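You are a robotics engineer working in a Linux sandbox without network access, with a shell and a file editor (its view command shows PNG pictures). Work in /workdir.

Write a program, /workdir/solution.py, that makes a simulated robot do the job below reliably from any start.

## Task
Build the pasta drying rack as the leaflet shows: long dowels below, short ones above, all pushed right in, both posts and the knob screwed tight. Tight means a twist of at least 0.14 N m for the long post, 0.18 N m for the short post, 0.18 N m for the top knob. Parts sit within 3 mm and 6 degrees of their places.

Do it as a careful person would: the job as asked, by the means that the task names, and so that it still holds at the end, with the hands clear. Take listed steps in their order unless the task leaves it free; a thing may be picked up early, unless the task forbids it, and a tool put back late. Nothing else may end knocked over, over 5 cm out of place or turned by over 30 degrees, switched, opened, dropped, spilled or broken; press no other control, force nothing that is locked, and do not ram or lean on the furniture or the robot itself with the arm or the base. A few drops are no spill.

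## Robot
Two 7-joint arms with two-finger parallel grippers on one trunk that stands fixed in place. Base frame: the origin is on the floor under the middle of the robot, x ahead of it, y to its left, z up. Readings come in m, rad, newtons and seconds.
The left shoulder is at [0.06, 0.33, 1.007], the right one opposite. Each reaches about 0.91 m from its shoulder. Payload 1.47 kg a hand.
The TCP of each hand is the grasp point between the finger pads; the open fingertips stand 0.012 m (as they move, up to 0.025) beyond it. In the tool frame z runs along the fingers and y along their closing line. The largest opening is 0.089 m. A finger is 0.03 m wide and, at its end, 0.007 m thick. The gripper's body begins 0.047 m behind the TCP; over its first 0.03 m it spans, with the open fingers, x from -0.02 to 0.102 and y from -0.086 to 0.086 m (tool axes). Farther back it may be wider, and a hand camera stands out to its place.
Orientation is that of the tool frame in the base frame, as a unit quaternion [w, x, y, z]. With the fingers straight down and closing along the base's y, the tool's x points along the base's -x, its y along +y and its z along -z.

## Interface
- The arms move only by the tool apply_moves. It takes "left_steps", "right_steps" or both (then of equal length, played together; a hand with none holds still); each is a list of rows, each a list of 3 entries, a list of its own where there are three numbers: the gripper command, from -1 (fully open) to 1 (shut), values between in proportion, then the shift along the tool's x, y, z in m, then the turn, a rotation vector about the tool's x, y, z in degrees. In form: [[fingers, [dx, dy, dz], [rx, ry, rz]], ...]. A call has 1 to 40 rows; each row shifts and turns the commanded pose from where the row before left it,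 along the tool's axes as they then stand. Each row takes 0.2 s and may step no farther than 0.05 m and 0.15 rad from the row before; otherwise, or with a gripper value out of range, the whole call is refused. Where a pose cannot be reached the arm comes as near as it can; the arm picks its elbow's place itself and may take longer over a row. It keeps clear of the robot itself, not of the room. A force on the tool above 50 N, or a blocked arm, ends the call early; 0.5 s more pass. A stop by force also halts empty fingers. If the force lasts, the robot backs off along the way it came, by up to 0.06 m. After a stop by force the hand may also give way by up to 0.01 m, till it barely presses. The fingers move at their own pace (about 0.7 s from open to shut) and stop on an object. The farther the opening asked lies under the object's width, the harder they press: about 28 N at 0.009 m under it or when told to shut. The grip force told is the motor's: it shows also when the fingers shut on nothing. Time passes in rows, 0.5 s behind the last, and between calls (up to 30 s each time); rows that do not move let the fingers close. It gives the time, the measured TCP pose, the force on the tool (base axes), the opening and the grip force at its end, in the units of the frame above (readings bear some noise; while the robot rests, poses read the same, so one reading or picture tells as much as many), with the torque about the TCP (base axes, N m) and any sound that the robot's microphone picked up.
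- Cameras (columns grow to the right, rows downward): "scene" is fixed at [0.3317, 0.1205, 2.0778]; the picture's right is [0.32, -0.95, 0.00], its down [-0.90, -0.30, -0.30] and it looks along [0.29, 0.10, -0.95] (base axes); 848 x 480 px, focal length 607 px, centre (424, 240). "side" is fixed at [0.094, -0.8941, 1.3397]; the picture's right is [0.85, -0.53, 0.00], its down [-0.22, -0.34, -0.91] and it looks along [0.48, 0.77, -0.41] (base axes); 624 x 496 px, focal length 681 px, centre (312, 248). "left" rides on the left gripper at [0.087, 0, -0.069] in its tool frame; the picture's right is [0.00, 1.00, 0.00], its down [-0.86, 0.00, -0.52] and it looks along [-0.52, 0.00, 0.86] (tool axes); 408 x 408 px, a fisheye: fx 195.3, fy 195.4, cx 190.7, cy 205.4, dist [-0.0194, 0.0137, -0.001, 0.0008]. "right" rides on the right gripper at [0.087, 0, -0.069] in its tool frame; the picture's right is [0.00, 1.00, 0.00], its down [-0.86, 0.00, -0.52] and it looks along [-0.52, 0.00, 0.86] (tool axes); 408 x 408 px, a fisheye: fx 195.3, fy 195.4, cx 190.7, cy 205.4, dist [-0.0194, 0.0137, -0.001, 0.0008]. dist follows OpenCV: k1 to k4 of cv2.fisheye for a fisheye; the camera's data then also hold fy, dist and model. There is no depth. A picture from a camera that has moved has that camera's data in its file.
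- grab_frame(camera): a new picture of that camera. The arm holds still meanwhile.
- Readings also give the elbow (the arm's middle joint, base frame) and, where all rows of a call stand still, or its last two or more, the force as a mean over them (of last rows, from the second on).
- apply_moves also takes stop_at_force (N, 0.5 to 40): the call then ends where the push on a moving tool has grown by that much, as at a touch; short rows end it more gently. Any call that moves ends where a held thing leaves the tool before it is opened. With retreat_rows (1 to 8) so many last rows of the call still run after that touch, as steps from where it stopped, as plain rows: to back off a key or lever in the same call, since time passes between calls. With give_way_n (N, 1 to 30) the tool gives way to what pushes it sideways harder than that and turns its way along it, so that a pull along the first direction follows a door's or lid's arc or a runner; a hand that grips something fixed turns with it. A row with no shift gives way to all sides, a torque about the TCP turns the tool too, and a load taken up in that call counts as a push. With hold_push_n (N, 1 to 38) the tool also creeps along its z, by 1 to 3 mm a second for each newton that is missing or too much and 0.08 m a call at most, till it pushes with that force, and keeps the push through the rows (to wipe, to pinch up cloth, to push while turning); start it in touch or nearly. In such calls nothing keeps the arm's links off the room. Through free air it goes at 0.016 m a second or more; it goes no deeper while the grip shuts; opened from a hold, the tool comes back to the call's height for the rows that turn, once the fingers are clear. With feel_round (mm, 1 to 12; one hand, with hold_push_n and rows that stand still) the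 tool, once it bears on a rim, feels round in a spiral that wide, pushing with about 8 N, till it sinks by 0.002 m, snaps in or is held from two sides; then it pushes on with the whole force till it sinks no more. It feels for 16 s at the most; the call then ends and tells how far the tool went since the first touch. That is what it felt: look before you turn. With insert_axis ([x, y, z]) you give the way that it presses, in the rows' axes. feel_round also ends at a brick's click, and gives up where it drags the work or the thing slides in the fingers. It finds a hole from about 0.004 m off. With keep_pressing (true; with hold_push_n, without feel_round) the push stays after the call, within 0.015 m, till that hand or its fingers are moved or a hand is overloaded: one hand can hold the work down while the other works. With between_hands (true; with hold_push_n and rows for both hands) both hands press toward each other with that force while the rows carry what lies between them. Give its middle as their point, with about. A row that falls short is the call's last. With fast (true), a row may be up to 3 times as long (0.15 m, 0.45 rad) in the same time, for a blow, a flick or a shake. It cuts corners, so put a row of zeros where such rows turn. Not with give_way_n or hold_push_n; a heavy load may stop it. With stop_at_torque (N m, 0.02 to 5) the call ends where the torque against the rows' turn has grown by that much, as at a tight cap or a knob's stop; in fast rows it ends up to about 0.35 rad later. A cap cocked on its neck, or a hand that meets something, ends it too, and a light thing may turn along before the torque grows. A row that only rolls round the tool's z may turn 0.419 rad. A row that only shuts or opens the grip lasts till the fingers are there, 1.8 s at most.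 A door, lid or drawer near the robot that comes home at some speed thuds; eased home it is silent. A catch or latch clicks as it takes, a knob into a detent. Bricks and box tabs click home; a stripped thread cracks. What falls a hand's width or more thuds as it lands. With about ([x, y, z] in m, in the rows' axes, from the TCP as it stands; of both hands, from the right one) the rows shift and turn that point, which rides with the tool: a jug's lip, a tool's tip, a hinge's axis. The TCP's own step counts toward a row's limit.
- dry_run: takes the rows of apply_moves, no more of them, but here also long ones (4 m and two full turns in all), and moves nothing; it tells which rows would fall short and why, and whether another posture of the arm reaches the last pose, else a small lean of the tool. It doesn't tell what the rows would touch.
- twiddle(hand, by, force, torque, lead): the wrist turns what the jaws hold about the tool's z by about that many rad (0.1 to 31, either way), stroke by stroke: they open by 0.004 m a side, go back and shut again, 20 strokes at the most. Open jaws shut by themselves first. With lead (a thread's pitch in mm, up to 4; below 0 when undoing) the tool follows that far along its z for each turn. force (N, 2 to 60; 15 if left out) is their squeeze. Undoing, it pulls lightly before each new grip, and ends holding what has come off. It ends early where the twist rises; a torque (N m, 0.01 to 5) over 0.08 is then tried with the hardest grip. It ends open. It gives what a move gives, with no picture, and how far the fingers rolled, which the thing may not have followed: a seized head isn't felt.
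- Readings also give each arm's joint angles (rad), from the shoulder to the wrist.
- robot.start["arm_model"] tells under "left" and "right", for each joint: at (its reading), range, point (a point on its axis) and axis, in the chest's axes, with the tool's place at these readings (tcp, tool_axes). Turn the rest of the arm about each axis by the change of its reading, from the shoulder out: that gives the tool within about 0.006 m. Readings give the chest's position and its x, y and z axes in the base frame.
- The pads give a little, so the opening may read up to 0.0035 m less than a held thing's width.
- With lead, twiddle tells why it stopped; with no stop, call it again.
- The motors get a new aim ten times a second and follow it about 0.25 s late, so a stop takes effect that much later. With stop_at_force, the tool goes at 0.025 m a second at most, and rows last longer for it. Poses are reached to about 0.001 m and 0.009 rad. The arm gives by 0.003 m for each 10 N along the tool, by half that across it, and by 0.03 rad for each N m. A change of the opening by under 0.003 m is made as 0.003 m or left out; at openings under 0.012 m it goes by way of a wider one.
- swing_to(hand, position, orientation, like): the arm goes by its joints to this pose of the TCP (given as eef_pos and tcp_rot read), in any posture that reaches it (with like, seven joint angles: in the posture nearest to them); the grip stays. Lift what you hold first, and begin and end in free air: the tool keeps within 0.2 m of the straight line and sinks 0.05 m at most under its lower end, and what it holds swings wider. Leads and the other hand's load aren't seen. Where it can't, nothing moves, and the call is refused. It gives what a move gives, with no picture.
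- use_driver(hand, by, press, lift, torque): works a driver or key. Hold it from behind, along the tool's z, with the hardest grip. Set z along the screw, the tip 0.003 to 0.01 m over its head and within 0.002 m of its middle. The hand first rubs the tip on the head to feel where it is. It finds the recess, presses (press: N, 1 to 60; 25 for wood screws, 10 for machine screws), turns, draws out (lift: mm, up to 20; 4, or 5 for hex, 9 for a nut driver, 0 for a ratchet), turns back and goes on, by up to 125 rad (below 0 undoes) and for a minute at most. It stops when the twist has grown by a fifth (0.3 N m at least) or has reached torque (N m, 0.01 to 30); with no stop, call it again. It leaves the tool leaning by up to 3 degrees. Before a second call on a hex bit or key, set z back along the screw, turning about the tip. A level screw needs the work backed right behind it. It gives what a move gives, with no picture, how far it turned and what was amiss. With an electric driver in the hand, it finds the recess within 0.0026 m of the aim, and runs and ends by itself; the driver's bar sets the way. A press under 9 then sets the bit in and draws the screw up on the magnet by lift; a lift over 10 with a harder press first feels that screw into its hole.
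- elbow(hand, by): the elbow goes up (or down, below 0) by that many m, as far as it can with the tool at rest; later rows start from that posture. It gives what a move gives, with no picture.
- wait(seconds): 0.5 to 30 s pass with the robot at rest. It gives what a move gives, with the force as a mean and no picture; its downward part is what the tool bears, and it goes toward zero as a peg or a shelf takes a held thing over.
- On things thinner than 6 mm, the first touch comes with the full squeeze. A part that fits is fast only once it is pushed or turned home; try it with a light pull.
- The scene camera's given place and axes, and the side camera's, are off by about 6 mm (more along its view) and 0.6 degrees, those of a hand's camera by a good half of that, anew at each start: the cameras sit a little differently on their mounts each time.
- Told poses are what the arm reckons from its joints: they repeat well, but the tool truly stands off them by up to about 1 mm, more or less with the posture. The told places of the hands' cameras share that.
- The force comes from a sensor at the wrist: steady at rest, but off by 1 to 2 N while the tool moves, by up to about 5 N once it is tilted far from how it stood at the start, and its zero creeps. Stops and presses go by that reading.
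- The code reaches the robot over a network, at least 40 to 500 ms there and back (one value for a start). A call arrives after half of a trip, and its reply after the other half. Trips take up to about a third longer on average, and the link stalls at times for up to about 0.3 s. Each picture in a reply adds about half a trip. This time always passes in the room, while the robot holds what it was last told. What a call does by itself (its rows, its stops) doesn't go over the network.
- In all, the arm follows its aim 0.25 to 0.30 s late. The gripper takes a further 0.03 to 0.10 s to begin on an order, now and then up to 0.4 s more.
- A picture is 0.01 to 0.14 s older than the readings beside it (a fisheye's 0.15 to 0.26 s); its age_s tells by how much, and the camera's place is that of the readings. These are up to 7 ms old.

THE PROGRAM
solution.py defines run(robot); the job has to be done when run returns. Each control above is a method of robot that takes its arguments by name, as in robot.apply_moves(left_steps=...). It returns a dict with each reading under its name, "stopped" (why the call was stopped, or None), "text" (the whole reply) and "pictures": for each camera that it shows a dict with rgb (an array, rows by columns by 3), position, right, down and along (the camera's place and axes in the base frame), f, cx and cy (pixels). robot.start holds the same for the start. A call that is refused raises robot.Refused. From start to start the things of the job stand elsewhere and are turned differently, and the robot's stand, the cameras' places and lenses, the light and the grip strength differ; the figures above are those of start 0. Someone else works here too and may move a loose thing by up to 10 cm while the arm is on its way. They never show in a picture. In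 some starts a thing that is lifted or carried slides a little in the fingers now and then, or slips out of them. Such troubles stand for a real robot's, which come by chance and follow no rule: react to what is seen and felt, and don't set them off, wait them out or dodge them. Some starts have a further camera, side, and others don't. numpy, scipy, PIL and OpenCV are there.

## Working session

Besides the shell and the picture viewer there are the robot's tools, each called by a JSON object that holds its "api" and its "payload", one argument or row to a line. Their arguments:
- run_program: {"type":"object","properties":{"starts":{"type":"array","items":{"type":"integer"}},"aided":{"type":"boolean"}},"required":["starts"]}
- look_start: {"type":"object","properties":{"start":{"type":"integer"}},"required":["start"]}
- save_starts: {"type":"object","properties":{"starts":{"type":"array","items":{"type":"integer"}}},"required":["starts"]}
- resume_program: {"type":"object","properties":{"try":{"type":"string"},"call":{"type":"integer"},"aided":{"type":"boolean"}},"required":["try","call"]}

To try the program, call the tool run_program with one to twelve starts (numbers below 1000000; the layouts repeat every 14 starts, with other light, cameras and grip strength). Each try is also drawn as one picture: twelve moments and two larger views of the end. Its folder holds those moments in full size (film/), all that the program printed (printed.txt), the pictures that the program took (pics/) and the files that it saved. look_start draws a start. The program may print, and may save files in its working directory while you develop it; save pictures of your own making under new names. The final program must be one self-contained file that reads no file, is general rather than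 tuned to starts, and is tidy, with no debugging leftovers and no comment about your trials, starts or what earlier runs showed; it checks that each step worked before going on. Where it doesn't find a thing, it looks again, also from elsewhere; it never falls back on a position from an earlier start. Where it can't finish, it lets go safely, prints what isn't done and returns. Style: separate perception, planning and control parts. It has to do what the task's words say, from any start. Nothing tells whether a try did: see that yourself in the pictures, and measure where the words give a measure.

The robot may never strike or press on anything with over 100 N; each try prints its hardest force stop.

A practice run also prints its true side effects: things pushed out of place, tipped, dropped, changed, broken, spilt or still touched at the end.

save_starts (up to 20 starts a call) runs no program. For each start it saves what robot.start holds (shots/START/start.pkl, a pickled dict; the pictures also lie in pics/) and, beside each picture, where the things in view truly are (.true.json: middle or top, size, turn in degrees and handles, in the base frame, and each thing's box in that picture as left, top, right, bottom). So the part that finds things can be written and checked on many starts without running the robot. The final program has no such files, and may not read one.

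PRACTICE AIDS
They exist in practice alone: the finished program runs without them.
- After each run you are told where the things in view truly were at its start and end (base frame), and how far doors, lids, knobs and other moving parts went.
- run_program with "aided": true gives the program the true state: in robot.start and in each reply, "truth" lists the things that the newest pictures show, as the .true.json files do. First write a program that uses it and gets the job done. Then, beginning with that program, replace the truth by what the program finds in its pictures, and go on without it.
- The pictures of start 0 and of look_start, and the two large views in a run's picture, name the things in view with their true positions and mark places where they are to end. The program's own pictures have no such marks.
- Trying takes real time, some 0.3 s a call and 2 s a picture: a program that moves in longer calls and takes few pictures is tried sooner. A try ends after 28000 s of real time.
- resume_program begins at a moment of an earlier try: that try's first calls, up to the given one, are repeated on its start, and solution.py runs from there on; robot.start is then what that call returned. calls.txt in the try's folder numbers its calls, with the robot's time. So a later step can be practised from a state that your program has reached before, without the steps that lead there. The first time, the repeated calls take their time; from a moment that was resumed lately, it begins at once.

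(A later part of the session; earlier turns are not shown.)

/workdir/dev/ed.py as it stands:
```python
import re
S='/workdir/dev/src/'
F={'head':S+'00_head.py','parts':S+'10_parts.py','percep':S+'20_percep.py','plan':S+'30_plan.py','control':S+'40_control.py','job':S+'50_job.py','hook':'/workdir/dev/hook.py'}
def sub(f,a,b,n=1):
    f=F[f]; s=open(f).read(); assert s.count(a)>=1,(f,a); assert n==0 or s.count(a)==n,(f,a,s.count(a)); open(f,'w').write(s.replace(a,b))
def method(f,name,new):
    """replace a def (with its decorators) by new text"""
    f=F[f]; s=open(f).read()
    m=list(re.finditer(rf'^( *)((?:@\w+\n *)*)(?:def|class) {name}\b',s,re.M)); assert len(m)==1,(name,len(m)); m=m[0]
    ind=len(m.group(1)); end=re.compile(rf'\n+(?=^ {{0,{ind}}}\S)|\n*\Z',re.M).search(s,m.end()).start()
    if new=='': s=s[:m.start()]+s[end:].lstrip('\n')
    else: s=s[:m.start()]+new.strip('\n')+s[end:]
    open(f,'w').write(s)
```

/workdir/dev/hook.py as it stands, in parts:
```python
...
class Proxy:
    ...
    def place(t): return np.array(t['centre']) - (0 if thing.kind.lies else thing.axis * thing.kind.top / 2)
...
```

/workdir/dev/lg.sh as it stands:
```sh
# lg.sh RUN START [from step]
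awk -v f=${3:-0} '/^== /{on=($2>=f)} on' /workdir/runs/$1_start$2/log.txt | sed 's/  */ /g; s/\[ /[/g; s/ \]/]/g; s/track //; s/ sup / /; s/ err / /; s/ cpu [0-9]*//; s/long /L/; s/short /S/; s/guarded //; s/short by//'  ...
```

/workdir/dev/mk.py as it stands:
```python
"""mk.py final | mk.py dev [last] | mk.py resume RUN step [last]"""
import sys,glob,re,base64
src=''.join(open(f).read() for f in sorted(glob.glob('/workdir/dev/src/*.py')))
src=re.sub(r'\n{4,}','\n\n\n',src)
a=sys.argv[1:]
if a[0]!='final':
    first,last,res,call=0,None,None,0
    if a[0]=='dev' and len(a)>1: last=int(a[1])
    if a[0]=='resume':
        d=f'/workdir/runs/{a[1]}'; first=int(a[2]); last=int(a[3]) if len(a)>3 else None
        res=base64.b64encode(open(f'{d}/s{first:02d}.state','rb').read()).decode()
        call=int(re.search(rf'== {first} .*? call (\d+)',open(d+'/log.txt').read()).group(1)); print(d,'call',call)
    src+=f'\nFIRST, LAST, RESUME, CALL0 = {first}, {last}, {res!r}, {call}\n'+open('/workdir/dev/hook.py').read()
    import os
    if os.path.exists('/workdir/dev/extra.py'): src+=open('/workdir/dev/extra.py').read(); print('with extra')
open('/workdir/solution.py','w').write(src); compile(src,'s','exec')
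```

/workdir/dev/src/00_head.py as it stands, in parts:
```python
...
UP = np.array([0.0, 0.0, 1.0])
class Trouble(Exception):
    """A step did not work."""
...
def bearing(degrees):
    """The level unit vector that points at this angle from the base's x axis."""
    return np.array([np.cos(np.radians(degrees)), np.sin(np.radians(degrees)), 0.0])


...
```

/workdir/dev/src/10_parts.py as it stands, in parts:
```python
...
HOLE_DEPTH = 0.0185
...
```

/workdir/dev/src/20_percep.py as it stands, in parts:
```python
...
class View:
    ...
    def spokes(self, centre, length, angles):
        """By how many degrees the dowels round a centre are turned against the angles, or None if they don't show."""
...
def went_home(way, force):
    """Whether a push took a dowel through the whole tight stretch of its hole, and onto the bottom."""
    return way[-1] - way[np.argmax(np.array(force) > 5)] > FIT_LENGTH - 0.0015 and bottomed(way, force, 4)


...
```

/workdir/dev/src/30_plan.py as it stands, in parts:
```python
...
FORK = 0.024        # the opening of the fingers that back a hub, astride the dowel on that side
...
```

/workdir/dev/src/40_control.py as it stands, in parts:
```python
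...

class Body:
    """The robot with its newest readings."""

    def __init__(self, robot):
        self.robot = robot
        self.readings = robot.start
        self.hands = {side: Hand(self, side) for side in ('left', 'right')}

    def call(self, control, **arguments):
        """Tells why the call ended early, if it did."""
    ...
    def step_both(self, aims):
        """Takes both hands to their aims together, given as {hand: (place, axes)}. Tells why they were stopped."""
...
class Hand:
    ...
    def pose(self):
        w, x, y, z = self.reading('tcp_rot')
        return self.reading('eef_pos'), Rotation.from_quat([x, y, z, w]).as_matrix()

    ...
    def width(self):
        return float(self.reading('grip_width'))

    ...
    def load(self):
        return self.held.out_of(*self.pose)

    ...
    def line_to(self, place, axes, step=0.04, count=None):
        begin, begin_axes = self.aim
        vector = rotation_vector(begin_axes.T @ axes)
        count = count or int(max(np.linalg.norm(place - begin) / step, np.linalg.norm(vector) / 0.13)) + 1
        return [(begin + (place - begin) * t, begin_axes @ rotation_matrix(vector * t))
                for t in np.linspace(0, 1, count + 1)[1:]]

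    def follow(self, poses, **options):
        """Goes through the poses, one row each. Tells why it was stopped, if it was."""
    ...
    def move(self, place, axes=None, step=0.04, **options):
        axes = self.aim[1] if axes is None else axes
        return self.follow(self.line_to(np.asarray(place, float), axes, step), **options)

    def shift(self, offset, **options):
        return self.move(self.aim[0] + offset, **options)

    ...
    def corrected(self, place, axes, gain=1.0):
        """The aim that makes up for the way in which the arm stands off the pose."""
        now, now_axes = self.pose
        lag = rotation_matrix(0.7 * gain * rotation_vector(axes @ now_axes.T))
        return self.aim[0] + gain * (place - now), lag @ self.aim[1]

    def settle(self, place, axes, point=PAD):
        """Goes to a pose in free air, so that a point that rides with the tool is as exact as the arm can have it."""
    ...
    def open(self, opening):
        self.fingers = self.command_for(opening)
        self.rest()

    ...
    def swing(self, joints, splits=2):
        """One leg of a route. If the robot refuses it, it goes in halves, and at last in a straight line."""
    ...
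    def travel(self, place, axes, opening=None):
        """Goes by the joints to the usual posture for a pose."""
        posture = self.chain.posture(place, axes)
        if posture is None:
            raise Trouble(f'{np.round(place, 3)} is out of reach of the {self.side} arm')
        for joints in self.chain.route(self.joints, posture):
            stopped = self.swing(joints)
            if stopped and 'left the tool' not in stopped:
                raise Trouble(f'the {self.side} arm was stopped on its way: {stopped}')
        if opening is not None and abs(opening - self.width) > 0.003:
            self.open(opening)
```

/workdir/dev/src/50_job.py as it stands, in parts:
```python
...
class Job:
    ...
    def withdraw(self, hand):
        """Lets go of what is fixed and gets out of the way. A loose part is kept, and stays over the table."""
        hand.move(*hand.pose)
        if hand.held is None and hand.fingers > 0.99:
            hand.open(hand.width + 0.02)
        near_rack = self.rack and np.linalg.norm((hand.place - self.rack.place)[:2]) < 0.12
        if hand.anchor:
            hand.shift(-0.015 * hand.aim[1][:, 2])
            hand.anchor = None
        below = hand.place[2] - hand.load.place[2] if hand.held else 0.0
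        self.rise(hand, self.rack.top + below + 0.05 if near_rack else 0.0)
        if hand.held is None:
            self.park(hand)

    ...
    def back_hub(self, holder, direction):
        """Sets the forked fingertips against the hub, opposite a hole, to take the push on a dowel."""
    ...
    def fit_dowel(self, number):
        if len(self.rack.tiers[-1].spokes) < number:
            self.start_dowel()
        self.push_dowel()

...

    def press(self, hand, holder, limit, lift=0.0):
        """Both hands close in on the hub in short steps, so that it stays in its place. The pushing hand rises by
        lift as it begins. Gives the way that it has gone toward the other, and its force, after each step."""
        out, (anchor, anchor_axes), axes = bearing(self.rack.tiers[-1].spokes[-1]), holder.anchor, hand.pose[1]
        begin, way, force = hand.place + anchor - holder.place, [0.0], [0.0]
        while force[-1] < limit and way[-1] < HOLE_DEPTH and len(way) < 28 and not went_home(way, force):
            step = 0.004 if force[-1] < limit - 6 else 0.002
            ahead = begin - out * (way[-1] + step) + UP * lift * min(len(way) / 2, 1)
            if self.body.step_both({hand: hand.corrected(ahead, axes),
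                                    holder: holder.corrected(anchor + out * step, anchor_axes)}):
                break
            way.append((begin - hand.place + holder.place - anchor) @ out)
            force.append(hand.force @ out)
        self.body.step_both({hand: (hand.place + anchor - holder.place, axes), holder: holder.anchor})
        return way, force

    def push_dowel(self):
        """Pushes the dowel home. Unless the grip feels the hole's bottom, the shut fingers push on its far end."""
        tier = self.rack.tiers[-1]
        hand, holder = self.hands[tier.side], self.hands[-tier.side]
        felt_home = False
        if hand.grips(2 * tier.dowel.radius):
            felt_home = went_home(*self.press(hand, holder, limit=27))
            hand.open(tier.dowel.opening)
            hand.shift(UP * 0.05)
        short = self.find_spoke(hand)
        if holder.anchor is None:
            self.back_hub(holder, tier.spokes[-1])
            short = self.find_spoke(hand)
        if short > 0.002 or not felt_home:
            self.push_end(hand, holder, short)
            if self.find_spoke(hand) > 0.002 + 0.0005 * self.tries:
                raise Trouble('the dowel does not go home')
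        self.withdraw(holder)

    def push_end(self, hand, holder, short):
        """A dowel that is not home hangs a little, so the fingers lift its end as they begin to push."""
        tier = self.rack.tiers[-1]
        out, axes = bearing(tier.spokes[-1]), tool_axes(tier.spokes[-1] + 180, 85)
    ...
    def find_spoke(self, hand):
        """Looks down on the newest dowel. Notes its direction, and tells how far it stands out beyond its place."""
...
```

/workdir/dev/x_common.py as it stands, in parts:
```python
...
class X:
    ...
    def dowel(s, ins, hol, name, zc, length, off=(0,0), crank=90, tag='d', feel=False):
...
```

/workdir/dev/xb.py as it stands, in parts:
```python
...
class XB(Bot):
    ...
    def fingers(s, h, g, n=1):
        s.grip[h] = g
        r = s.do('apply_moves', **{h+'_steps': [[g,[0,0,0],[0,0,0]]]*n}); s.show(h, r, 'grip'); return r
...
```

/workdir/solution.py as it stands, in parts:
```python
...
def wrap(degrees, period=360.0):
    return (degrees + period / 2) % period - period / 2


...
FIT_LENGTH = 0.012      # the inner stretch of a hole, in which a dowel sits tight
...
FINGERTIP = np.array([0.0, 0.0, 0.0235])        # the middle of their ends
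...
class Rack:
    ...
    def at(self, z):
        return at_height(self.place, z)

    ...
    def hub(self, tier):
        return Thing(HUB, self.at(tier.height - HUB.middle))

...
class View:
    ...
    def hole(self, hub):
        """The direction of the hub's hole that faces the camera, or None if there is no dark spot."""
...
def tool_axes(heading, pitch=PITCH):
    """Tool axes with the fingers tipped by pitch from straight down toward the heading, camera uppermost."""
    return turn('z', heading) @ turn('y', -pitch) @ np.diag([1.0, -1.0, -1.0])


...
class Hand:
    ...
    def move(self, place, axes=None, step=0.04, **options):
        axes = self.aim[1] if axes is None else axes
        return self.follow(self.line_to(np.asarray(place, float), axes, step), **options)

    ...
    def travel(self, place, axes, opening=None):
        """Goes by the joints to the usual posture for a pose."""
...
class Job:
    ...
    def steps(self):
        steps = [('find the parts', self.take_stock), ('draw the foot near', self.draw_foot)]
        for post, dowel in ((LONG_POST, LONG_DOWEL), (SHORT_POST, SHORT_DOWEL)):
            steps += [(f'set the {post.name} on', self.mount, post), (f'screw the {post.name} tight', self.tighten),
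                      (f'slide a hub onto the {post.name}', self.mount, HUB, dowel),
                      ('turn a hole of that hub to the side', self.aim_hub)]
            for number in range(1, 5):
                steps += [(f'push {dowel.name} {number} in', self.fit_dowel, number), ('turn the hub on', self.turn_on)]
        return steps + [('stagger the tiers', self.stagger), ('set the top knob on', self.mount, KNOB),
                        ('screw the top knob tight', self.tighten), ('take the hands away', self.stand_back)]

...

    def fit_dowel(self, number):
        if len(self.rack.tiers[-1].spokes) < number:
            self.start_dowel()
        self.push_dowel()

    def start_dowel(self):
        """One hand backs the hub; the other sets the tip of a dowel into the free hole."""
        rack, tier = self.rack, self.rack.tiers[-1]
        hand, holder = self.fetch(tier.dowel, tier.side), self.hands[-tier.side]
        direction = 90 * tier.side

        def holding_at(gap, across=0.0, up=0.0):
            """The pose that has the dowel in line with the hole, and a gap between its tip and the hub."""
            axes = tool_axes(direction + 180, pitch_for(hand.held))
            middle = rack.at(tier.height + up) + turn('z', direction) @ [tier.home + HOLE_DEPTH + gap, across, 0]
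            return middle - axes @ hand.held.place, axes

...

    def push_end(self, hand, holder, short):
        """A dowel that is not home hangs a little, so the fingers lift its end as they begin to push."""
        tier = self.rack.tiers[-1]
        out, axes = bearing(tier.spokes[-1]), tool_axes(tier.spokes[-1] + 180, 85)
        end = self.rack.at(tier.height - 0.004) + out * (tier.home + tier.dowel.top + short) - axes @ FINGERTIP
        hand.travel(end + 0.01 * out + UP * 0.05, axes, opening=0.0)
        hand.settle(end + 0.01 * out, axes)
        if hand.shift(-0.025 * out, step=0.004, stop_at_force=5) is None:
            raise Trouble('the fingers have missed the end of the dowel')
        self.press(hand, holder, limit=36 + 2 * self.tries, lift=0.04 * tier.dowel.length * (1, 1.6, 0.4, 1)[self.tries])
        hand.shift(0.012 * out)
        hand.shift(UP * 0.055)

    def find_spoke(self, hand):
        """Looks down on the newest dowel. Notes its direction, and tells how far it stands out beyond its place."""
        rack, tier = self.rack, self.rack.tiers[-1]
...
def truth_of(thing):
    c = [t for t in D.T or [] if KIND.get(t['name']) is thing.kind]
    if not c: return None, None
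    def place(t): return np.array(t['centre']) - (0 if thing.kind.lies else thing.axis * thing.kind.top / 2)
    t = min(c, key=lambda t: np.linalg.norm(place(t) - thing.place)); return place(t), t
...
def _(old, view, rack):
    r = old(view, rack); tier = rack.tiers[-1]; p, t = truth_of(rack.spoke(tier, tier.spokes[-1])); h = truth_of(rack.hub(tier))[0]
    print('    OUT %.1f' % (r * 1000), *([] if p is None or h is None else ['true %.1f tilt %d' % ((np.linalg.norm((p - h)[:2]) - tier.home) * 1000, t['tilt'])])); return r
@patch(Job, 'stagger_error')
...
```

```bash
cd /workdir; sh dev/lg.sh 040 1 18 2500
```

```text
== 18 push Sdowel 1 in call 646 t 0 | #1 Sdowel 1.00 [-0.1 -0.8 -0.] dyaw -0.1 slope 0.0; #2 Sdowel 0.97 [0.6 -1. -0.1] dyaw 0.2 slope 0.0; rack #3 [598 139] [-0.4 -0.6]; rack #4 [598 139] [-0.9 -1.1]; load moved [0.2 -0.8 0.3] #4 Sdowel 0.91 [0.6 -0.2 -0.2] dyaw -0.0 slope 0.3; hole -92.6 1.4; rack #5 [598 139] [-1. -0.2]; rack #6 [598 138] [-0.2 -0.]; hole -93.3 0.7; r stop Sby [0.2 -5.1 1.] F [-1.2 -4.3 0.5]; press 0.7/9 0.8/14 0.8/19 1.3/23 1.8/25 1.8/27; rack #7 [597 139] [-0.3 -0.4]; spokes 0.2 -0.0; OUT 12.5 true 13.2 tilt 92; r stop Sby [1.2 -13.2 -0.7] F [0. -3.4 -1.]; ! apply_moves 905.3 ['stopped in row 1 (left hand): the held thing left the tool; the commanded pose is now the measured one']; press 0.0/8 0.7/12 1.2/17 1.4/21 1.4/26 3.7/29 12.1/27 11.8/34; rack #8 [597 139] [-0.2 -0.1]; spokes 0.2 -0.8; OUT 2.5 true 2.1 tilt 91;Could not push Sdowel 1 in: the dowel does not go home.;
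== 18 push Sdowel 1 in call 732 t 922 | rack #9 [597 139] [-0.1 0.3]; spokes -0.2 -1.0; OUT 2.5 true 2.1 tilt 91; rack #10 [597 139] [-0.9 0.5]; rack #11 [597 139] [-0.2 0.6]; spokes 0.2 -0.8; OUT 2.4 true 2.1 tilt 91; r stop Sby [0.1 -14. -0.3] F [-0.1 -3.7 -0.7]; press 0.6/8 1.1/12 1.3/17 1.7/21 1.4/26 3.3/30 3.4/34 3.7/36 3.7/38; ! apply_moves 956.9 ['stopped in row 1 (left hand): the held thing left the tool; the commanded pose is now the measured one']; rack #12 [597 139] [-0.2 0.4]; spokes -0.2 -0.0; OUT 1.2 true 0.1 tilt 88;
== 19 turn the hub on call 773 t 968 |
== 20 push Sdowel 2 in call 780 t 979 | #13 Sdowel 1.00 [-1.3 -1.3 0.] dyaw -0.2 slope 0.0; #14 Sdowel 1.00 [0.4 -1.4 0.] dyaw 0.1 slope 0.0; rack #15 [598 139] [-0.5 0.]; rack #16 [598 139] [-0.9 -0.3]; load moved [-0. 0.2 0.2] #16 Sdowel 0.91 [0.4 -0.7 0.2] dyaw -0.1 slope 0.2; hole -89.7 0.3; rack #17 [598 139] [-1.1 0.2]; rack #18 [598 139] [-0.5 0.]; hole -89.3 0.7; r end Sby [1.7 -3.9 0.9] F [-2.2 -8.3 1.9]; ! apply_moves 1030.6 ['stopped in row 1 (left hand): the held thing left the tool; the commanded pose is now the measured one']; press 0.2/13 0.6/17 2.9/20 9.9/19 13.6/22; rack #19 [597 140] [0.4 -0.4]; spokes 0.8 0.4; OUT 0.1 true 1.0 tilt 91; r stop Sby [0.5 -14.7 0.3] F [0. -3.8 -1.1]; ! apply_moves 1056.7 ['stopped in row 1 (left hand): the held thing left the tool; the commanded pose is now the measured one']; press 0.5/7 1.0/12 1.2/17 1.0/22 1.2/25 1.3/31 1.2/33 1.2/34 1.3/37; rack #20 [598 140] [-0.2 -0.1]; spokes -0.8 -0.8; OUT 0.4 true 0.0 tilt 90;
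== 21 turn the hub on call 859 t 1070 |
== 22 push Sdowel 3 in call 868 t 1082 | #21 Sdowel 1.00 [-0.5 -0.5 0.] dyaw -0.1 slope 0.0; #22 Sdowel 1.00 [0.3 -0.5 -0.] dyaw 0.1 slope 0.0; ! refused swing_to it found no way there; nothing moved; rack #23 [598 140] [0.4 -0.6]; rack #24 [598 140] [-0.4 -0.8]; load moved [0.3 -0. 0.] #24 Sdowel 0.90 [0.3 -1. -0.1] dyaw -0.3 slope -0.2; hole -86.2 0.8; rack #25 [598 140] [-0.2 -0.3]; rack #26 [598 140] [0.6 -0.4]; hole -86.8 0.2; r stop Sby [1.4 -6.3 -0.2] F [-0.6 -4.1 0.3]; press 0.9/9 1.1/14 1.3/18 3.4/20 7.8/22 8.9/23 9.2/26 15.4/24 15.7/28; ! apply_moves 1143.0 ['stopped in row 1 (left hand): the held thing left the tool; the commanded pose is now the measured one']; rack #27 [598 140] [-0.2 0.2]; spokes 0.2 0.1; OUT 0.5 true 0.1 tilt 92; r stop Sby [1.4 -12.5 -0.1] F [0.4 -4.1 -0.8]; ! apply_moves 1164.4 ['stopped in row 1 (left hand): the held thing left the tool; the commanded pose is now the measured one']; press 0.6/8 0.8/12 1.1/17 1.6/22 1.8/26 1.5/30 1.6/35 2.1/37; rack #28 [598 140] [-0.1 0.3]; spokes -1.2 -0.4; OUT 1.0 true 0.1 tilt 90;
== 23 turn the hub on call 953 t 1177 |
== 24 push Sdowel 4 in call 962 t 1189 |Could not push Sdowel 4 in: the short dowel is out of reach.;
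== 24 push Sdowel 4 in call 969 t 1198 | #30 Sdowel 1.00 [-0.6 -0.2 0.] dyaw -0.3 slope 0.0; #31 Sdowel 1.00 [0.3 -0.7 -0.] dyaw 0.2 slope 0.0; rack #32 [598 140] [-0. -0.1]; rack #33 [598 140] [-0.6 -0.7]; load moved [0.2 0.3 -0.3] #33 Sdowel 0.86 [0.2 -0.8 -0.5] dyaw -0.2 slope -0.1; hole -89.7 0.3; rack #34 [598 140] [-0.8 0.1]; rack #35 [598 140] [0.2 -0.1]; hole -89.4 0.6; r stop Sby [0.7 -6.6 0.6] F [0.2 -3.5 0.3]; press 0.9/8 1.0/12 1.2/18 2.3/22 2.6/24 6.0/23 8.9/22 12.8/22 14.6/25 14.8/28; rack #36 [597 141] [0.6 -0.6]; spokes 0.2 1.6; OUT 0.4 true 0.0 tilt 92;
== 25 turn the hub on call 1035 t 1270 |The rack is built.;calls 1035 t 1270.4;spot [595. 137.5 740.3];
```

```bash
cd /workdir; cat > /tmp/e.py <<'E'
exec(open('/workdir/dev/ed.py').read())
sub('control','''class Body:
''','''def only_lost_touch(stopped):
    """Whether a call ended only because something left a hand's fingers. The grip is checked by its width."""
    return stopped is not None and 'left the tool' in stopped


class Body:
''')
sub('control','''        return self.follow(self.line_to(np.asarray(place, float), axes, step), **options)
''','''        stopped = self.follow(self.line_to(place, axes, step), **options)
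        return self.follow(self.line_to(place, axes, step), **options) if only_lost_touch(stopped) else stopped
''')
sub('control','''            if stopped and 'left the tool' not in stopped:
''','''            if only_lost_touch(stopped):
                stopped = self.swing(joints)
            if stopped:
''')
sub('job','''        if hand.anchor:
            hand.shift(''','''        if hand.anchor:
            hand.open(FORK + 0.006)
            hand.shift(''')
method('job','press','''
    def press(self, hand, holder, limit, lift=0.0):
        """Both hands close in on the hub in short steps, so that it stays in its place, till the force is at the
        limit or the grip on the dowel feels the hole's bottom. The pushing hand rises by lift as it begins.
        Gives the way that it has gone toward the other, and its force, after each step."""
        out, (anchor, anchor_axes), axes = bearing(self.rack.tiers[-1].spokes[-1]), holder.anchor, hand.pose[1]
        begin, way, force = hand.place + anchor - holder.place, [0.0], [0.0]
        while force[-1] < limit and way[-1] < HOLE_DEPTH and len(way) < 28:
            step = 0.004 if force[-1] < limit - 6 else 0.002
            ahead = begin - out * (way[-1] + step) + UP * lift * min(len(way) / 2, 1)
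            stopped = self.body.step_both({hand: hand.corrected(ahead, axes),
                                           holder: holder.corrected(anchor + out * step, anchor_axes)})
            way.append((begin - hand.place + holder.place - anchor) @ out)
            force.append(hand.force @ out)
            if (stopped and not only_lost_touch(stopped)) or (hand.width > 0.004 and went_home(way, force)):
                break
        self.body.step_both({hand: (begin - out * way[-1] + UP * lift, axes), holder: holder.anchor})
        return way, force
''')
method('job','push_dowel','''
    def push_dowel(self):
        """Pushes the dowel home with the grip and, where that slips first, with the shut fingers on its far end."""
        tier = self.rack.tiers[-1]
        hand, holder = self.hands[tier.side], self.hands[-tier.side]
        felt_home = False
        if hand.held is not None:
            felt_home = went_home(*self.press(hand, holder, limit=27))
            hand.settle(hand.place + UP * (tier.height - hand.load.place[2]), hand.aim[1])
            hand.open(tier.dowel.opening)
            hand.held = None
            hand.shift(UP * 0.05)
        short = self.find_spoke(hand)
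        if short > (0.002 if felt_home else 0.0007):
            if holder.anchor is None:
                self.back_hub(holder, tier.spokes[-1])
                short = self.find_spoke(hand)
            self.push_end(hand, holder, short)
            if self.find_spoke(hand) > 0.002 + 0.0005 * self.tries:
                raise Trouble('the dowel does not go home')
        self.withdraw(holder)
''')
E
python /tmp/e.py; grep -n "hand.held = None" dev/src/50_job.py; sed -n '/def start_dowel/,/def press/p' dev/src/50_job.py
```

```text
167:            hand.held = None
225:            hand.held = None
277:        hand.held = None
424:        hand.held = None
453:            hand.held = None
    def start_dowel(self):
        """One hand backs the hub; the other sets the tip of a dowel into the free hole."""
        rack, tier = self.rack, self.rack.tiers[-1]
        hand, holder = self.fetch(tier.dowel, tier.side), self.hands[-tier.side]
        direction = 90 * tier.side

        def holding_at(gap, across=0.0, up=0.0):
            """The pose that has the dowel in line with the hole, and a gap between its tip and the hub."""
            axes = tool_axes(direction + 180, pitch_for(hand.held))
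            middle = rack.at(tier.height + up) + turn('z', direction) @ [tier.home + HOLE_DEPTH + gap, across, 0]
            return middle - axes @ hand.held.place, axes

        hand.travel(*holding_at(0.04, up=0.04))
        view = self.check_load(hand)
        direction = self.hole_near(hand, view, direction)
        hand.move(*holding_at(0.025))
        self.back_hub(holder, direction)
        direction = self.hole_near(hand, self.watch_rack(hand), direction)
        out, tip = bearing(direction), hand.held.place + hand.held.axis * tier.dowel.top
        for across, up in 0.0025 * np.array([(0, 0), (0, 1), (0, -1), (1, 0), (-1, 0), (0, 2), (0, -2)]):
            mouth, axes = holding_at(0.0, across, up)
            hand.settle(mouth + 0.005 * out, axes, tip)
            self.check_grip(hand)
            hand.shift(-0.018 * out, step=0.003, stop_at_force=7)
            if (mouth - hand.place + holder.place - holder.anchor[0]) @ out > 0.0033:
                break
            hand.move(mouth + 0.005 * out)
        else:
            hand.move(mouth + 0.025 * out)
            raise Trouble('the dowel does not find the hole')
        tier.spokes = [direction + 90 * tier.side * behind for behind in range(len(tier.spokes), -1, -1)]
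        hand.held = None

    def press(self, hand, holder, limit, lift=0.0):
```

```bash
cd /workdir; cat > /tmp/e.py <<'E'
exec(open('/workdir/dev/ed.py').read())
method('job','fit_dowel','''
    def fit_dowel(self, number):
        """Pushes a dowel in with the grip and, where that slips first, with the shut fingers on its far end."""
        tier = self.rack.tiers[-1]
        hand, holder = self.hands[tier.side], self.hands[-tier.side]
        felt_home = len(tier.spokes) < number and self.insert_dowel()
        short = self.find_spoke(hand)
        if short > (0.002 if felt_home else 0.0007):
            if holder.anchor is None:
                self.back_hub(holder, tier.spokes[-1])
                short = self.find_spoke(hand)
            self.push_end(hand, holder, short)
            if self.find_spoke(hand) > 0.002 + 0.0005 * self.tries:
                raise Trouble('the dowel does not go home')
        self.withdraw(holder)
''')
method('job','push_dowel','')
sub('job','''    def start_dowel(self):
        """One hand backs the hub; the other sets the tip of a dowel into the free hole."""''','''    def insert_dowel(self):
        """One hand backs the hub; the other pushes a dowel into the free hole. Tells if it has felt the bottom."""''')
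sub('job','''for behind in range(len(tier.spokes), -1, -1)]
        hand.held = None
''','''for behind in range(len(tier.spokes), -1, -1)]
        hand.held = None
        felt_home = went_home(*self.press(hand, holder, mouth, axes, limit=27))
        hand.open(tier.dowel.opening)
        hand.shift(UP * 0.05)
        return felt_home
''')
method('job','press','''
    def press(self, hand, holder, place, axes, limit):
        """Both hands close in on the hub in short steps, so that it stays where it is, and the pushing hand keeps in
        line with a pose. It ends when the force is at the limit, or a grip on the dowel feels the hole's bottom.
        Gives the way that the hand has gone toward the other, and its force, after each step."""
        out, (anchor, anchor_axes) = bearing(self.rack.tiers[-1].spokes[-1]), holder.anchor
        begin = place + out * ((hand.place + anchor - holder.place - place) @ out)
        way, force = [0.0], [0.0]
        while force[-1] < limit and way[-1] < HOLE_DEPTH and len(way) < 28:
            step = 0.004 if force[-1] < limit - 6 else 0.002
            stopped = self.body.step_both({hand: hand.corrected(begin - out * (way[-1] + step), axes),
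                                           holder: holder.corrected(anchor + out * step, anchor_axes)})
            way.append((begin - hand.place + holder.place - anchor) @ out)
            force.append(hand.force @ out)
            if (stopped and not only_lost_touch(stopped)) or (hand.width > 0.004 and went_home(way, force)):
                break
        end = begin - out * way[-1]
        self.body.step_both({hand: (end, axes), holder: holder.anchor})
        hand.move(*hand.corrected(end + out * ((hand.place - end) @ out), axes, 0.8))
        return way, force
''')
method('job','push_end','''
    def push_end(self, hand, holder, short):
        """A dowel that sits loose hangs a little and would jam, so the fingers lift its end as they push."""
        tier = self.rack.tiers[-1]
        out, axes = bearing(tier.spokes[-1]), tool_axes(tier.spokes[-1] + 180, 85)
        end = self.rack.at(tier.height - 0.004) + out * (tier.home + tier.dowel.top + short) - axes @ FINGERTIP
        lift = 0.04 * tier.dowel.length * (short > FIT_LENGTH - 0.004, 0.5, -0.5, 1)[self.tries]
        hand.travel(end + 0.01 * out + UP * 0.05, axes, opening=0.0)
        hand.settle(end + 0.01 * out, axes)
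        if not hand.shift(-0.025 * out, step=0.004, stop_at_force=5) and hand.force @ out < 3:
            raise Trouble('the fingers have missed the end of the dowel')
        self.press(hand, holder, end + UP * lift, axes, limit=36 + 2 * self.tries)
        hand.shift(0.012 * out)
        hand.shift(UP * 0.055)
''')
sub('hook',"""'true %.1f tilt %d' % ((np.linalg.norm((p - h)[:2]) - tier.home) * 1000, t['tilt'])""","""'true %.1f tilt %d yaw %.0f' % ((np.linalg.norm((p - h)[:2]) - tier.home) * 1000, t['tilt'], wrap(t['yaw'] - truth_of(rack.hub(tier))[1]['yaw'], 90))""")
E
python /tmp/e.py; python dev/mk.py dev; python -m pyflakes solution.py 2>/dev/null | head
```

```text
(no output)
```

{"api": "run_program", "payload": {
  "starts": [3,18,33,41,70,52],
  "aided": true
}}

```text
start 3: the program ran to its end; ended at 1821 s after 1318 calls; force stops 0; side effects: none; picture: runs/041_start3/film.png
truly, at the start (base frame, m): drying rack foot middle [0.703, -0.012, 0.757], turned 43.0 degrees; hub middle [0.62, 0.205, 0.758], turned -88.0 degrees; long dowel middle [0.678, 0.272, 0.761], turned -88.0 degrees; long dowel middle [0.677, 0.312, 0.761], turned -88.0 degrees; long dowel middle [0.676, 0.352, 0.761], turned -88.0 degrees; long dowel middle [0.675, 0.392, 0.761], turned -88.0 degrees; hub middle [0.61, -0.205, 0.758], turned -90.0 degrees; short dowel middle [0.67, -0.27, 0.761], turned -90.0 degrees; short dowel middle [0.67, -0.31, 0.761], turned -90.0 degrees; short dowel middle [0.67, -0.35, 0.761], turned -90.0 degrees; short dowel middle [0.67, -0.39, 0.761], turned -90.0 degrees; long post middle [0.805, 0.216, 0.816], turned -88.0 degrees; short post middle [0.795, -0.21, 0.795], turned -90.0 degrees; top knob middle [0.705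, -0.21, 0.763], turned -90.0 degrees; grey rack tray middle [0.695, -0.295, 0.749], turned -90.0 degrees; blue rack tray middle [0.702, 0.298, 0.749], turned -88.0 degrees
truly, at the end (base frame, m): drying rack foot middle [0.602, -0.013, 0.757], turned 40.0 degrees; hub middle [0.602, -0.012, 0.88], turned 133.0 degrees; long dowel middle [0.666, 0.048, 0.879], turned 133.0 degrees; long dowel middle [0.661, -0.078, 0.877], turned 42.0 degrees; long dowel middle [0.536, -0.071, 0.877], turned -49.0 degrees; long dowel middle [0.541, 0.052, 0.877], turned -137.0 degrees; hub middle [0.602, -0.012, 0.968], turned -6.0 degrees; short dowel middle [0.67, -0.02, 0.967], turned 84.0 degrees; short dowel middle [0.608, 0.056, 0.966], turned 175.0 degrees; short dowel middle [0.534, -0.005, 0.967], turned -96.0 degrees; short dowel middle [0.595, -0.08, 0.966], turned -5.0 degrees; long post middle [0.602, -0.013, 0.834], turned -123.0 degrees; short post middle [0.602, -0.013, 0.943], turned -83.0 degrees; top knob middle [0.602, -0.013, 0.999], turned -120.0 degrees; juice glass middle [0.6, 0.8, 0.945], turned -90.0 degrees
Could not push short dowel 2 in: the dowel does not go home.
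Could not push short dowel 3 in: the dowel does not go home.
The rack is built.
calls 1318 t 1821.3

start 18: the program ran to its end; ended at 1562 s after 1341 calls; force stops 0; side effects: none; picture: runs/041_start18/film.png
truly, at the start (base frame, m): drying rack foot middle [0.709, 0.187, 0.757], turned 137.0 degrees; hub middle [0.624, 0.386, 0.758], turned -93.0 degrees; long dowel middle [0.688, 0.448, 0.761], turned -93.0 degrees; long dowel middle [0.69, 0.488, 0.761], turned -93.0 degrees; long dowel middle [0.693, 0.528, 0.761], turned -93.0 degrees; long dowel middle [0.695, 0.568, 0.761], turned -93.0 degrees; hub middle [0.619, -0.006, 0.758], turned -90.0 degrees; short dowel middle [0.678, -0.072, 0.761], turned -90.0 degrees; short dowel middle [0.678, -0.112, 0.761], turned -90.0 degrees; short dowel middle [0.678, -0.152, 0.761], turned -90.0 degrees; short dowel middle [0.677, -0.192, 0.761], turned -90.0 degrees; long post middle [0.809, 0.381, 0.816], turned -93.0 degrees; short post middle [0.804, -0.013, 0.795], turned -90.0 degrees; top knob middle [0.714, -0.012, 0.763], turned -90.0 degrees; grey rack tray middle [0.703, -0.097, 0.749], turned -90.0 degrees
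truly, at the end (base frame, m): drying rack foot middle [0.6, 0.186, 0.757], turned 139.0 degrees; hub middle [0.599, 0.186, 0.88], turned 137.0 degrees; long dowel middle [0.658, 0.252, 0.878], turned 139.0 degrees; long dowel middle [0.665, 0.128, 0.878], turned 49.0 degrees; long dowel middle [0.54, 0.122, 0.879], turned -42.0 degrees; long dowel middle [0.532, 0.245, 0.877], turned -131.0 degrees; hub middle [0.6, 0.186, 0.968], turned 1.0 degrees; short dowel middle [0.668, 0.189, 0.966], turned 93.0 degrees; short dowel middle [0.597, 0.254, 0.967], turned -177.0 degrees; short dowel middle [0.532, 0.184, 0.966], turned -88.0 degrees; short dowel middle [0.603, 0.118, 0.966], turned 3.0 degrees; long post middle [0.6, 0.186, 0.834], turned -139.0 degrees; short post middle [0.6, 0.186, 0.943], turned -89.0 degrees; top knob middle [0.6, 0.186, 0.999], turned -90.0 degrees
truly, parts that move: white pizza box left side turns from 90 (shut) to 0 (open) degrees: 0 at the start, 0 to 0 on the way, 0 at the end; white pizza box left front ear turns from 90 (shut) to 0 (open) degrees: -0 at the start, -0 to -0 on the way, -0 at the end
Could not push long dowel 4 in: the dowel does not go home.
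Could not push long dowel 4 in: the dowel does not go home.
Could not push long dowel 4 in: the dowel does not go home.
Could not push short dowel 1 in: the dowel does not go home.
The rack is built.
calls 1341 t 1562.0

start 33: the program ran to its end; ended at 616 s after 443 calls; force stops 0; side effects: none; picture: runs/041_start33/film.png
truly, at the start (base frame, m): drying rack foot middle [0.687, 0.186, 0.757], turned -92.0 degrees; hub middle [0.613, 0.412, 0.758], turned -98.0 degrees; long dowel middle [0.681, 0.468, 0.761], turned -98.0 degrees; long dowel middle [0.687, 0.508, 0.761], turned -98.0 degrees; long dowel middle [0.692, 0.547, 0.761], turned -98.0 degrees; long dowel middle [0.698, 0.587, 0.761], turned -98.0 degrees; hub middle [0.608, -0.013, 0.758], turned -87.0 degrees; short dowel middle [0.671, -0.075, 0.761], turned -87.0 degrees; short dowel middle [0.673, -0.115, 0.761], turned -87.0 degrees; short dowel middle [0.675, -0.155, 0.761], turned -87.0 degrees; short dowel middle [0.677, -0.195, 0.761], turned -87.0 degrees; long post middle [0.797, 0.391, 0.816], turned -98.0 degrees; short post middle [0.793, -0.009, 0.795], turned -87.0 degrees; top knob middle [0.703, -0.013, 0.763], turned -87.0 degrees; grey rack tray middle [0.697, -0.098, 0.749], turned -87.0 degrees
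truly, at the end (base frame, m): drying rack foot middle [0.602, 0.18, 0.757], turned -90.0 degrees; hub middle [0.601, 0.18, 0.88], turned -149.0 degrees; long dowel middle [0.545, 0.258, 0.872], turned -144.0 degrees; long dowel middle [0.687, 0.508, 0.761], turned -98.0 degrees; long dowel middle [0.692, 0.548, 0.761], turned -98.0 degrees; long dowel middle [0.698, 0.588, 0.761], turned -98.0 degrees; hub middle [0.608, -0.013, 0.758], turned -87.0 degrees; short dowel middle [0.671, -0.075, 0.761], turned -87.0 degrees; short dowel middle [0.673, -0.115, 0.761], turned -87.0 degrees; short dowel middle [0.675, -0.155, 0.761], turned -87.0 degrees; short dowel middle [0.677, -0.195, 0.761], turned -87.0 degrees; long post middle [0.602, 0.18, 0.834], turned -142.0 degrees; short post middle [0.793, -0.009, 0.795], turned -87.0 degrees; top knob middle [0.703, -0.013, 0.763], turned -87.0 degrees
Could not push long dowel 1 in: the dowel does not go home.
Could not push long dowel 1 in: the dowel does not go home.
Could not push long dowel 1 in: the dowel does not go home.
Could not push long dowel 1 in: [0.6 0.1 1. ] is out of reach of the right arm.
Giving up. Not done: push long dowel 1 in; turn the hub on; push long dowel 2 in; turn the hub on; push long dowel 3 in; turn the hub on; push long dowel 4 in; 
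calls 443 t 616.2

start 41: the program ran to its end; ended at 1018 s after 737 calls; force stops 0; side effects: none; picture: runs/041_start41/film.png
truly, at the start (base frame, m): drying rack foot middle [0.733, 0.12, 0.757], turned 166.0 degrees; hub middle [0.615, 0.309, 0.758], turned -89.0 degrees; long dowel middle [0.674, 0.375, 0.761], turned -89.0 degrees; long dowel middle [0.674, 0.415, 0.761], turned -89.0 degrees; long dowel middle [0.673, 0.455, 0.761], turned -89.0 degrees; long dowel middle [0.673, 0.495, 0.761], turned -89.0 degrees; hub middle [0.657, -0.091, 0.758], turned -104.0 degrees; short dowel middle [0.699, -0.169, 0.761], turned -104.0 degrees; short dowel middle [0.689, -0.208, 0.761], turned -104.0 degrees; short dowel middle [0.68, -0.246, 0.761], turned -104.0 degrees; short dowel middle [0.67, -0.285, 0.761], turned -104.0 degrees; long post middle [0.8, 0.316, 0.816], turned -89.0 degrees; short post middle [0.835, -0.141, 0.795], turned -104.0 degrees; top knob middle [0.748, -0.119, 0.763], turned -104.0 degrees; juice glass middle [0.6, 0.9, 0.945], turned -90.0 degrees
truly, at the end (base frame, m): drying rack foot middle [0.602, 0.119, 0.757], turned 160.0 degrees; hub middle [0.602, 0.119, 0.88], turned 87.0 degrees; long dowel middle [0.69, 0.114, 0.878], turned 87.0 degrees; long dowel middle [0.597, 0.031, 0.879], turned -3.0 degrees; long dowel middle [0.514, 0.121, 0.879], turned -91.0 degrees; long dowel middle [0.603, 0.214, 0.875], turned -180.0 degrees; hub middle [0.657, -0.091, 0.758], turned -104.0 degrees; short dowel middle [0.699, -0.169, 0.761], turned -104.0 degrees; short dowel middle [0.689, -0.208, 0.761], turned -104.0 degrees; short dowel middle [0.68, -0.246, 0.761], turned -104.0 degrees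; short dowel middle [0.67, -0.285, 0.761], turned -104.0 degrees; long post middle [0.602, 0.119, 0.834], turned -130.0 degrees; short post middle [0.835, -0.141, 0.795], turned -104.0 degrees; top knob middle [0.748, -0.119, 0.763], turned -104.0 degrees
truly, parts that move: white pizza box left side turns from 90 (shut) to 0 (open) degrees: 0 at the start, 0 to 0 on the way, 0 at the end; white pizza box left front ear turns from 90 (shut) to 0 (open) degrees: -0 at the start, -0 to -0 on the way, -0 at the end; white pizza box left back ear turns from 90 (shut) to 0 (open) degrees: 0 at the start, 0 to 0 on the way, 0 at the end
Could not push long dowel 1 in: the dowel does not go home.
Could not push long dowel 4 in: the dowel does not go home.
Could not push long dowel 4 in: the dowel does not go home.
Could not push long dowel 4 in: the dowel does not go home.
Could not push long dowel 4 in: the dowel does not go home.
Giving up. Not done: push long dowel 4 in; turn the hub on; set the short post on; screw the short post tight; slide a hub onto the short post; turn a hole of t
calls 737 t 1017.9

start 70: the program ran to its end; ended at 2089 s after 1262 calls; force stops 0; side effects: none; picture: runs/041_start70/film.png
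truly, at the start (base frame, m): drying rack foot middle [0.687, 0.19, 0.757], turned 170.0 degrees; hub middle [0.599, 0.401, 0.758], turned -92.0 degrees; long dowel middle [0.661, 0.464, 0.761], turned -92.0 degrees; long dowel middle [0.663, 0.504, 0.761], turned -92.0 degrees; long dowel middle [0.664, 0.544, 0.761], turned -92.0 degrees; long dowel middle [0.666, 0.584, 0.761], turned -92.0 degrees; hub middle [0.644, -0.01, 0.758], turned -84.0 degrees; short dowel middle [0.71, -0.069, 0.761], turned -84.0 degrees; short dowel middle [0.714, -0.108, 0.761], turned -84.0 degrees; short dowel middle [0.718, -0.148, 0.761], turned -84.0 degrees; short dowel middle [0.722, -0.188, 0.761], turned -84.0 degrees; long post middle [0.784, 0.4, 0.816], turned -92.0 degrees; short post middle [0.829, 0.003, 0.795], turned -84.0 degrees; top knob middle [0.739, -0.005, 0.763], turned -84.0 degrees
truly, at the end (base frame, m): drying rack foot middle [0.61, 0.19, 0.757], turned -172.0 degrees; hub middle [0.61, 0.19, 0.88], turned 155.0 degrees; long dowel middle [0.649, 0.269, 0.878], turned 153.0 degrees; long dowel middle [0.69, 0.154, 0.878], turned 66.0 degrees; long dowel middle [0.571, 0.111, 0.878], turned -27.0 degrees; long dowel middle [0.531, 0.23, 0.878], turned -117.0 degrees; hub middle [0.61, 0.191, 0.968], turned 110.0 degrees; short dowel middle [0.675, 0.212, 0.967], turned 108.0 degrees; short dowel middle [0.588, 0.255, 0.967], turned -161.0 degrees; short dowel middle [0.546, 0.168, 0.968], turned -71.0 degrees; short dowel middle [0.632, 0.126, 0.966], turned 18.0 degrees; long post middle [0.61, 0.19, 0.834], turned -113.0 degrees; short post middle [0.61, 0.19, 0.943], turned -57.0 degrees; top knob middle [0.739, -0.008, 0.763], turned -84.0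 degrees
Could not push long dowel 2 in: the dowel does not go home.
Could not push long dowel 2 in: the dowel does not go home.
Could not push long dowel 2 in: the dowel does not go home.
Could not push short dowel 2 in: the dowel does not go home.
Could not push short dowel 4 in: the dowel does not go home.
Could not stagger the tiers: [0.7 0.1 1. ] is out of reach of the right arm.
Could not stagger the tiers: [0.7 0.1 1. ] is out of reach of the right arm.
Could not stagger the tiers: [0.7 0.1 1. ] is out of reach of the right arm.
Could not stagger the tiers: [0.7 0.1 1. ] is out of reach of the right arm.
Giving up. Not done: stagger the tiers; set the top knob on; screw the top knob tight; take the hands away
calls 1262 t 2088.6

start 52: the program ran to its end; ended at 1965 s after 1354 calls; force stops 0; side effects: none; picture: runs/041_start52/film.png
truly, at the start (base frame, m): drying rack foot middle [0.698, -0.01, 0.757], turned -99.0 degrees; hub middle [0.61, 0.205, 0.758], turned -90.0 degrees; long dowel middle [0.67, 0.27, 0.761], turned -90.0 degrees; long dowel middle [0.67, 0.31, 0.761], turned -90.0 degrees; long dowel middle [0.67, 0.35, 0.761], turned -90.0 degrees; long dowel middle [0.67, 0.39, 0.761], turned -90.0 degrees; hub middle [0.651, -0.197, 0.758], turned -98.0 degrees; short dowel middle [0.702, -0.269, 0.761], turned -98.0 degrees; short dowel middle [0.696, -0.309, 0.761], turned -98.0 degrees; short dowel middle [0.691, -0.348, 0.761], turned -98.0 degrees; short dowel middle [0.686, -0.388, 0.761], turned -98.0 degrees; long post middle [0.795, 0.21, 0.816], turned -90.0 degrees; short post middle [0.834, -0.226, 0.795], turned -98.0 degrees; top knob middle [0.744, -0.214, 0.763], turned -98.0 degrees; blue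 rack tray middle [0.695, 0.295, 0.749], turned -90.0 degrees
truly, at the end (base frame, m): drying rack foot middle [0.607, 0.001, 0.757], turned -110.0 degrees; hub middle [0.607, 0.001, 0.88], turned 111.0 degrees; long dowel middle [0.689, 0.032, 0.878], turned 110.0 degrees; long dowel middle [0.64, -0.08, 0.877], turned 23.0 degrees; long dowel middle [0.524, -0.029, 0.878], turned -70.0 degrees; long dowel middle [0.573, 0.083, 0.877], turned -157.0 degrees; hub middle [0.607, 0.002, 0.968], turned 64.0 degrees; short dowel middle [0.668, -0.028, 0.967], turned 65.0 degrees; short dowel middle [0.636, 0.063, 0.968], turned 155.0 degrees; short dowel middle [0.546, 0.033, 0.968], turned -117.0 degrees; short dowel middle [0.577, -0.06, 0.967], turned -25.0 degrees; long post middle [0.607, 0.001, 0.834], turned -145.0 degrees; short post middle [0.607, 0.001, 0.943], turned -91.0 degrees; top knob middle [0.607, 0.001, 0.999], turned -121.0 degrees; juice glass middle [0.6, 0.8, 0.945], turned -90.0 degrees
truly, parts that move: white pizza box left side turns from 90 (shut) to 0 (open) degrees: 0 at the start, 0 to 0 on the way, 0 at the end; white pizza box left front ear turns from 90 (shut) to 0 (open) degrees: -0 at the start, -0 to -0 on the way, -0 at the end; white pizza box left back ear turns from 90 (shut) to 0 (open) degrees: 0 at the start, 0 to 0 on the way, 0 at the end
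Could not push long dowel 4 in: the dowel does not go home.
Could not push long dowel 4 in: the dowel does not go home.
Could not push long dowel 4 in: the dowel does not go home.
Could not push short dowel 1 in: the dowel does not go home.
The rack is built.
calls 1354 t 1965.1
```

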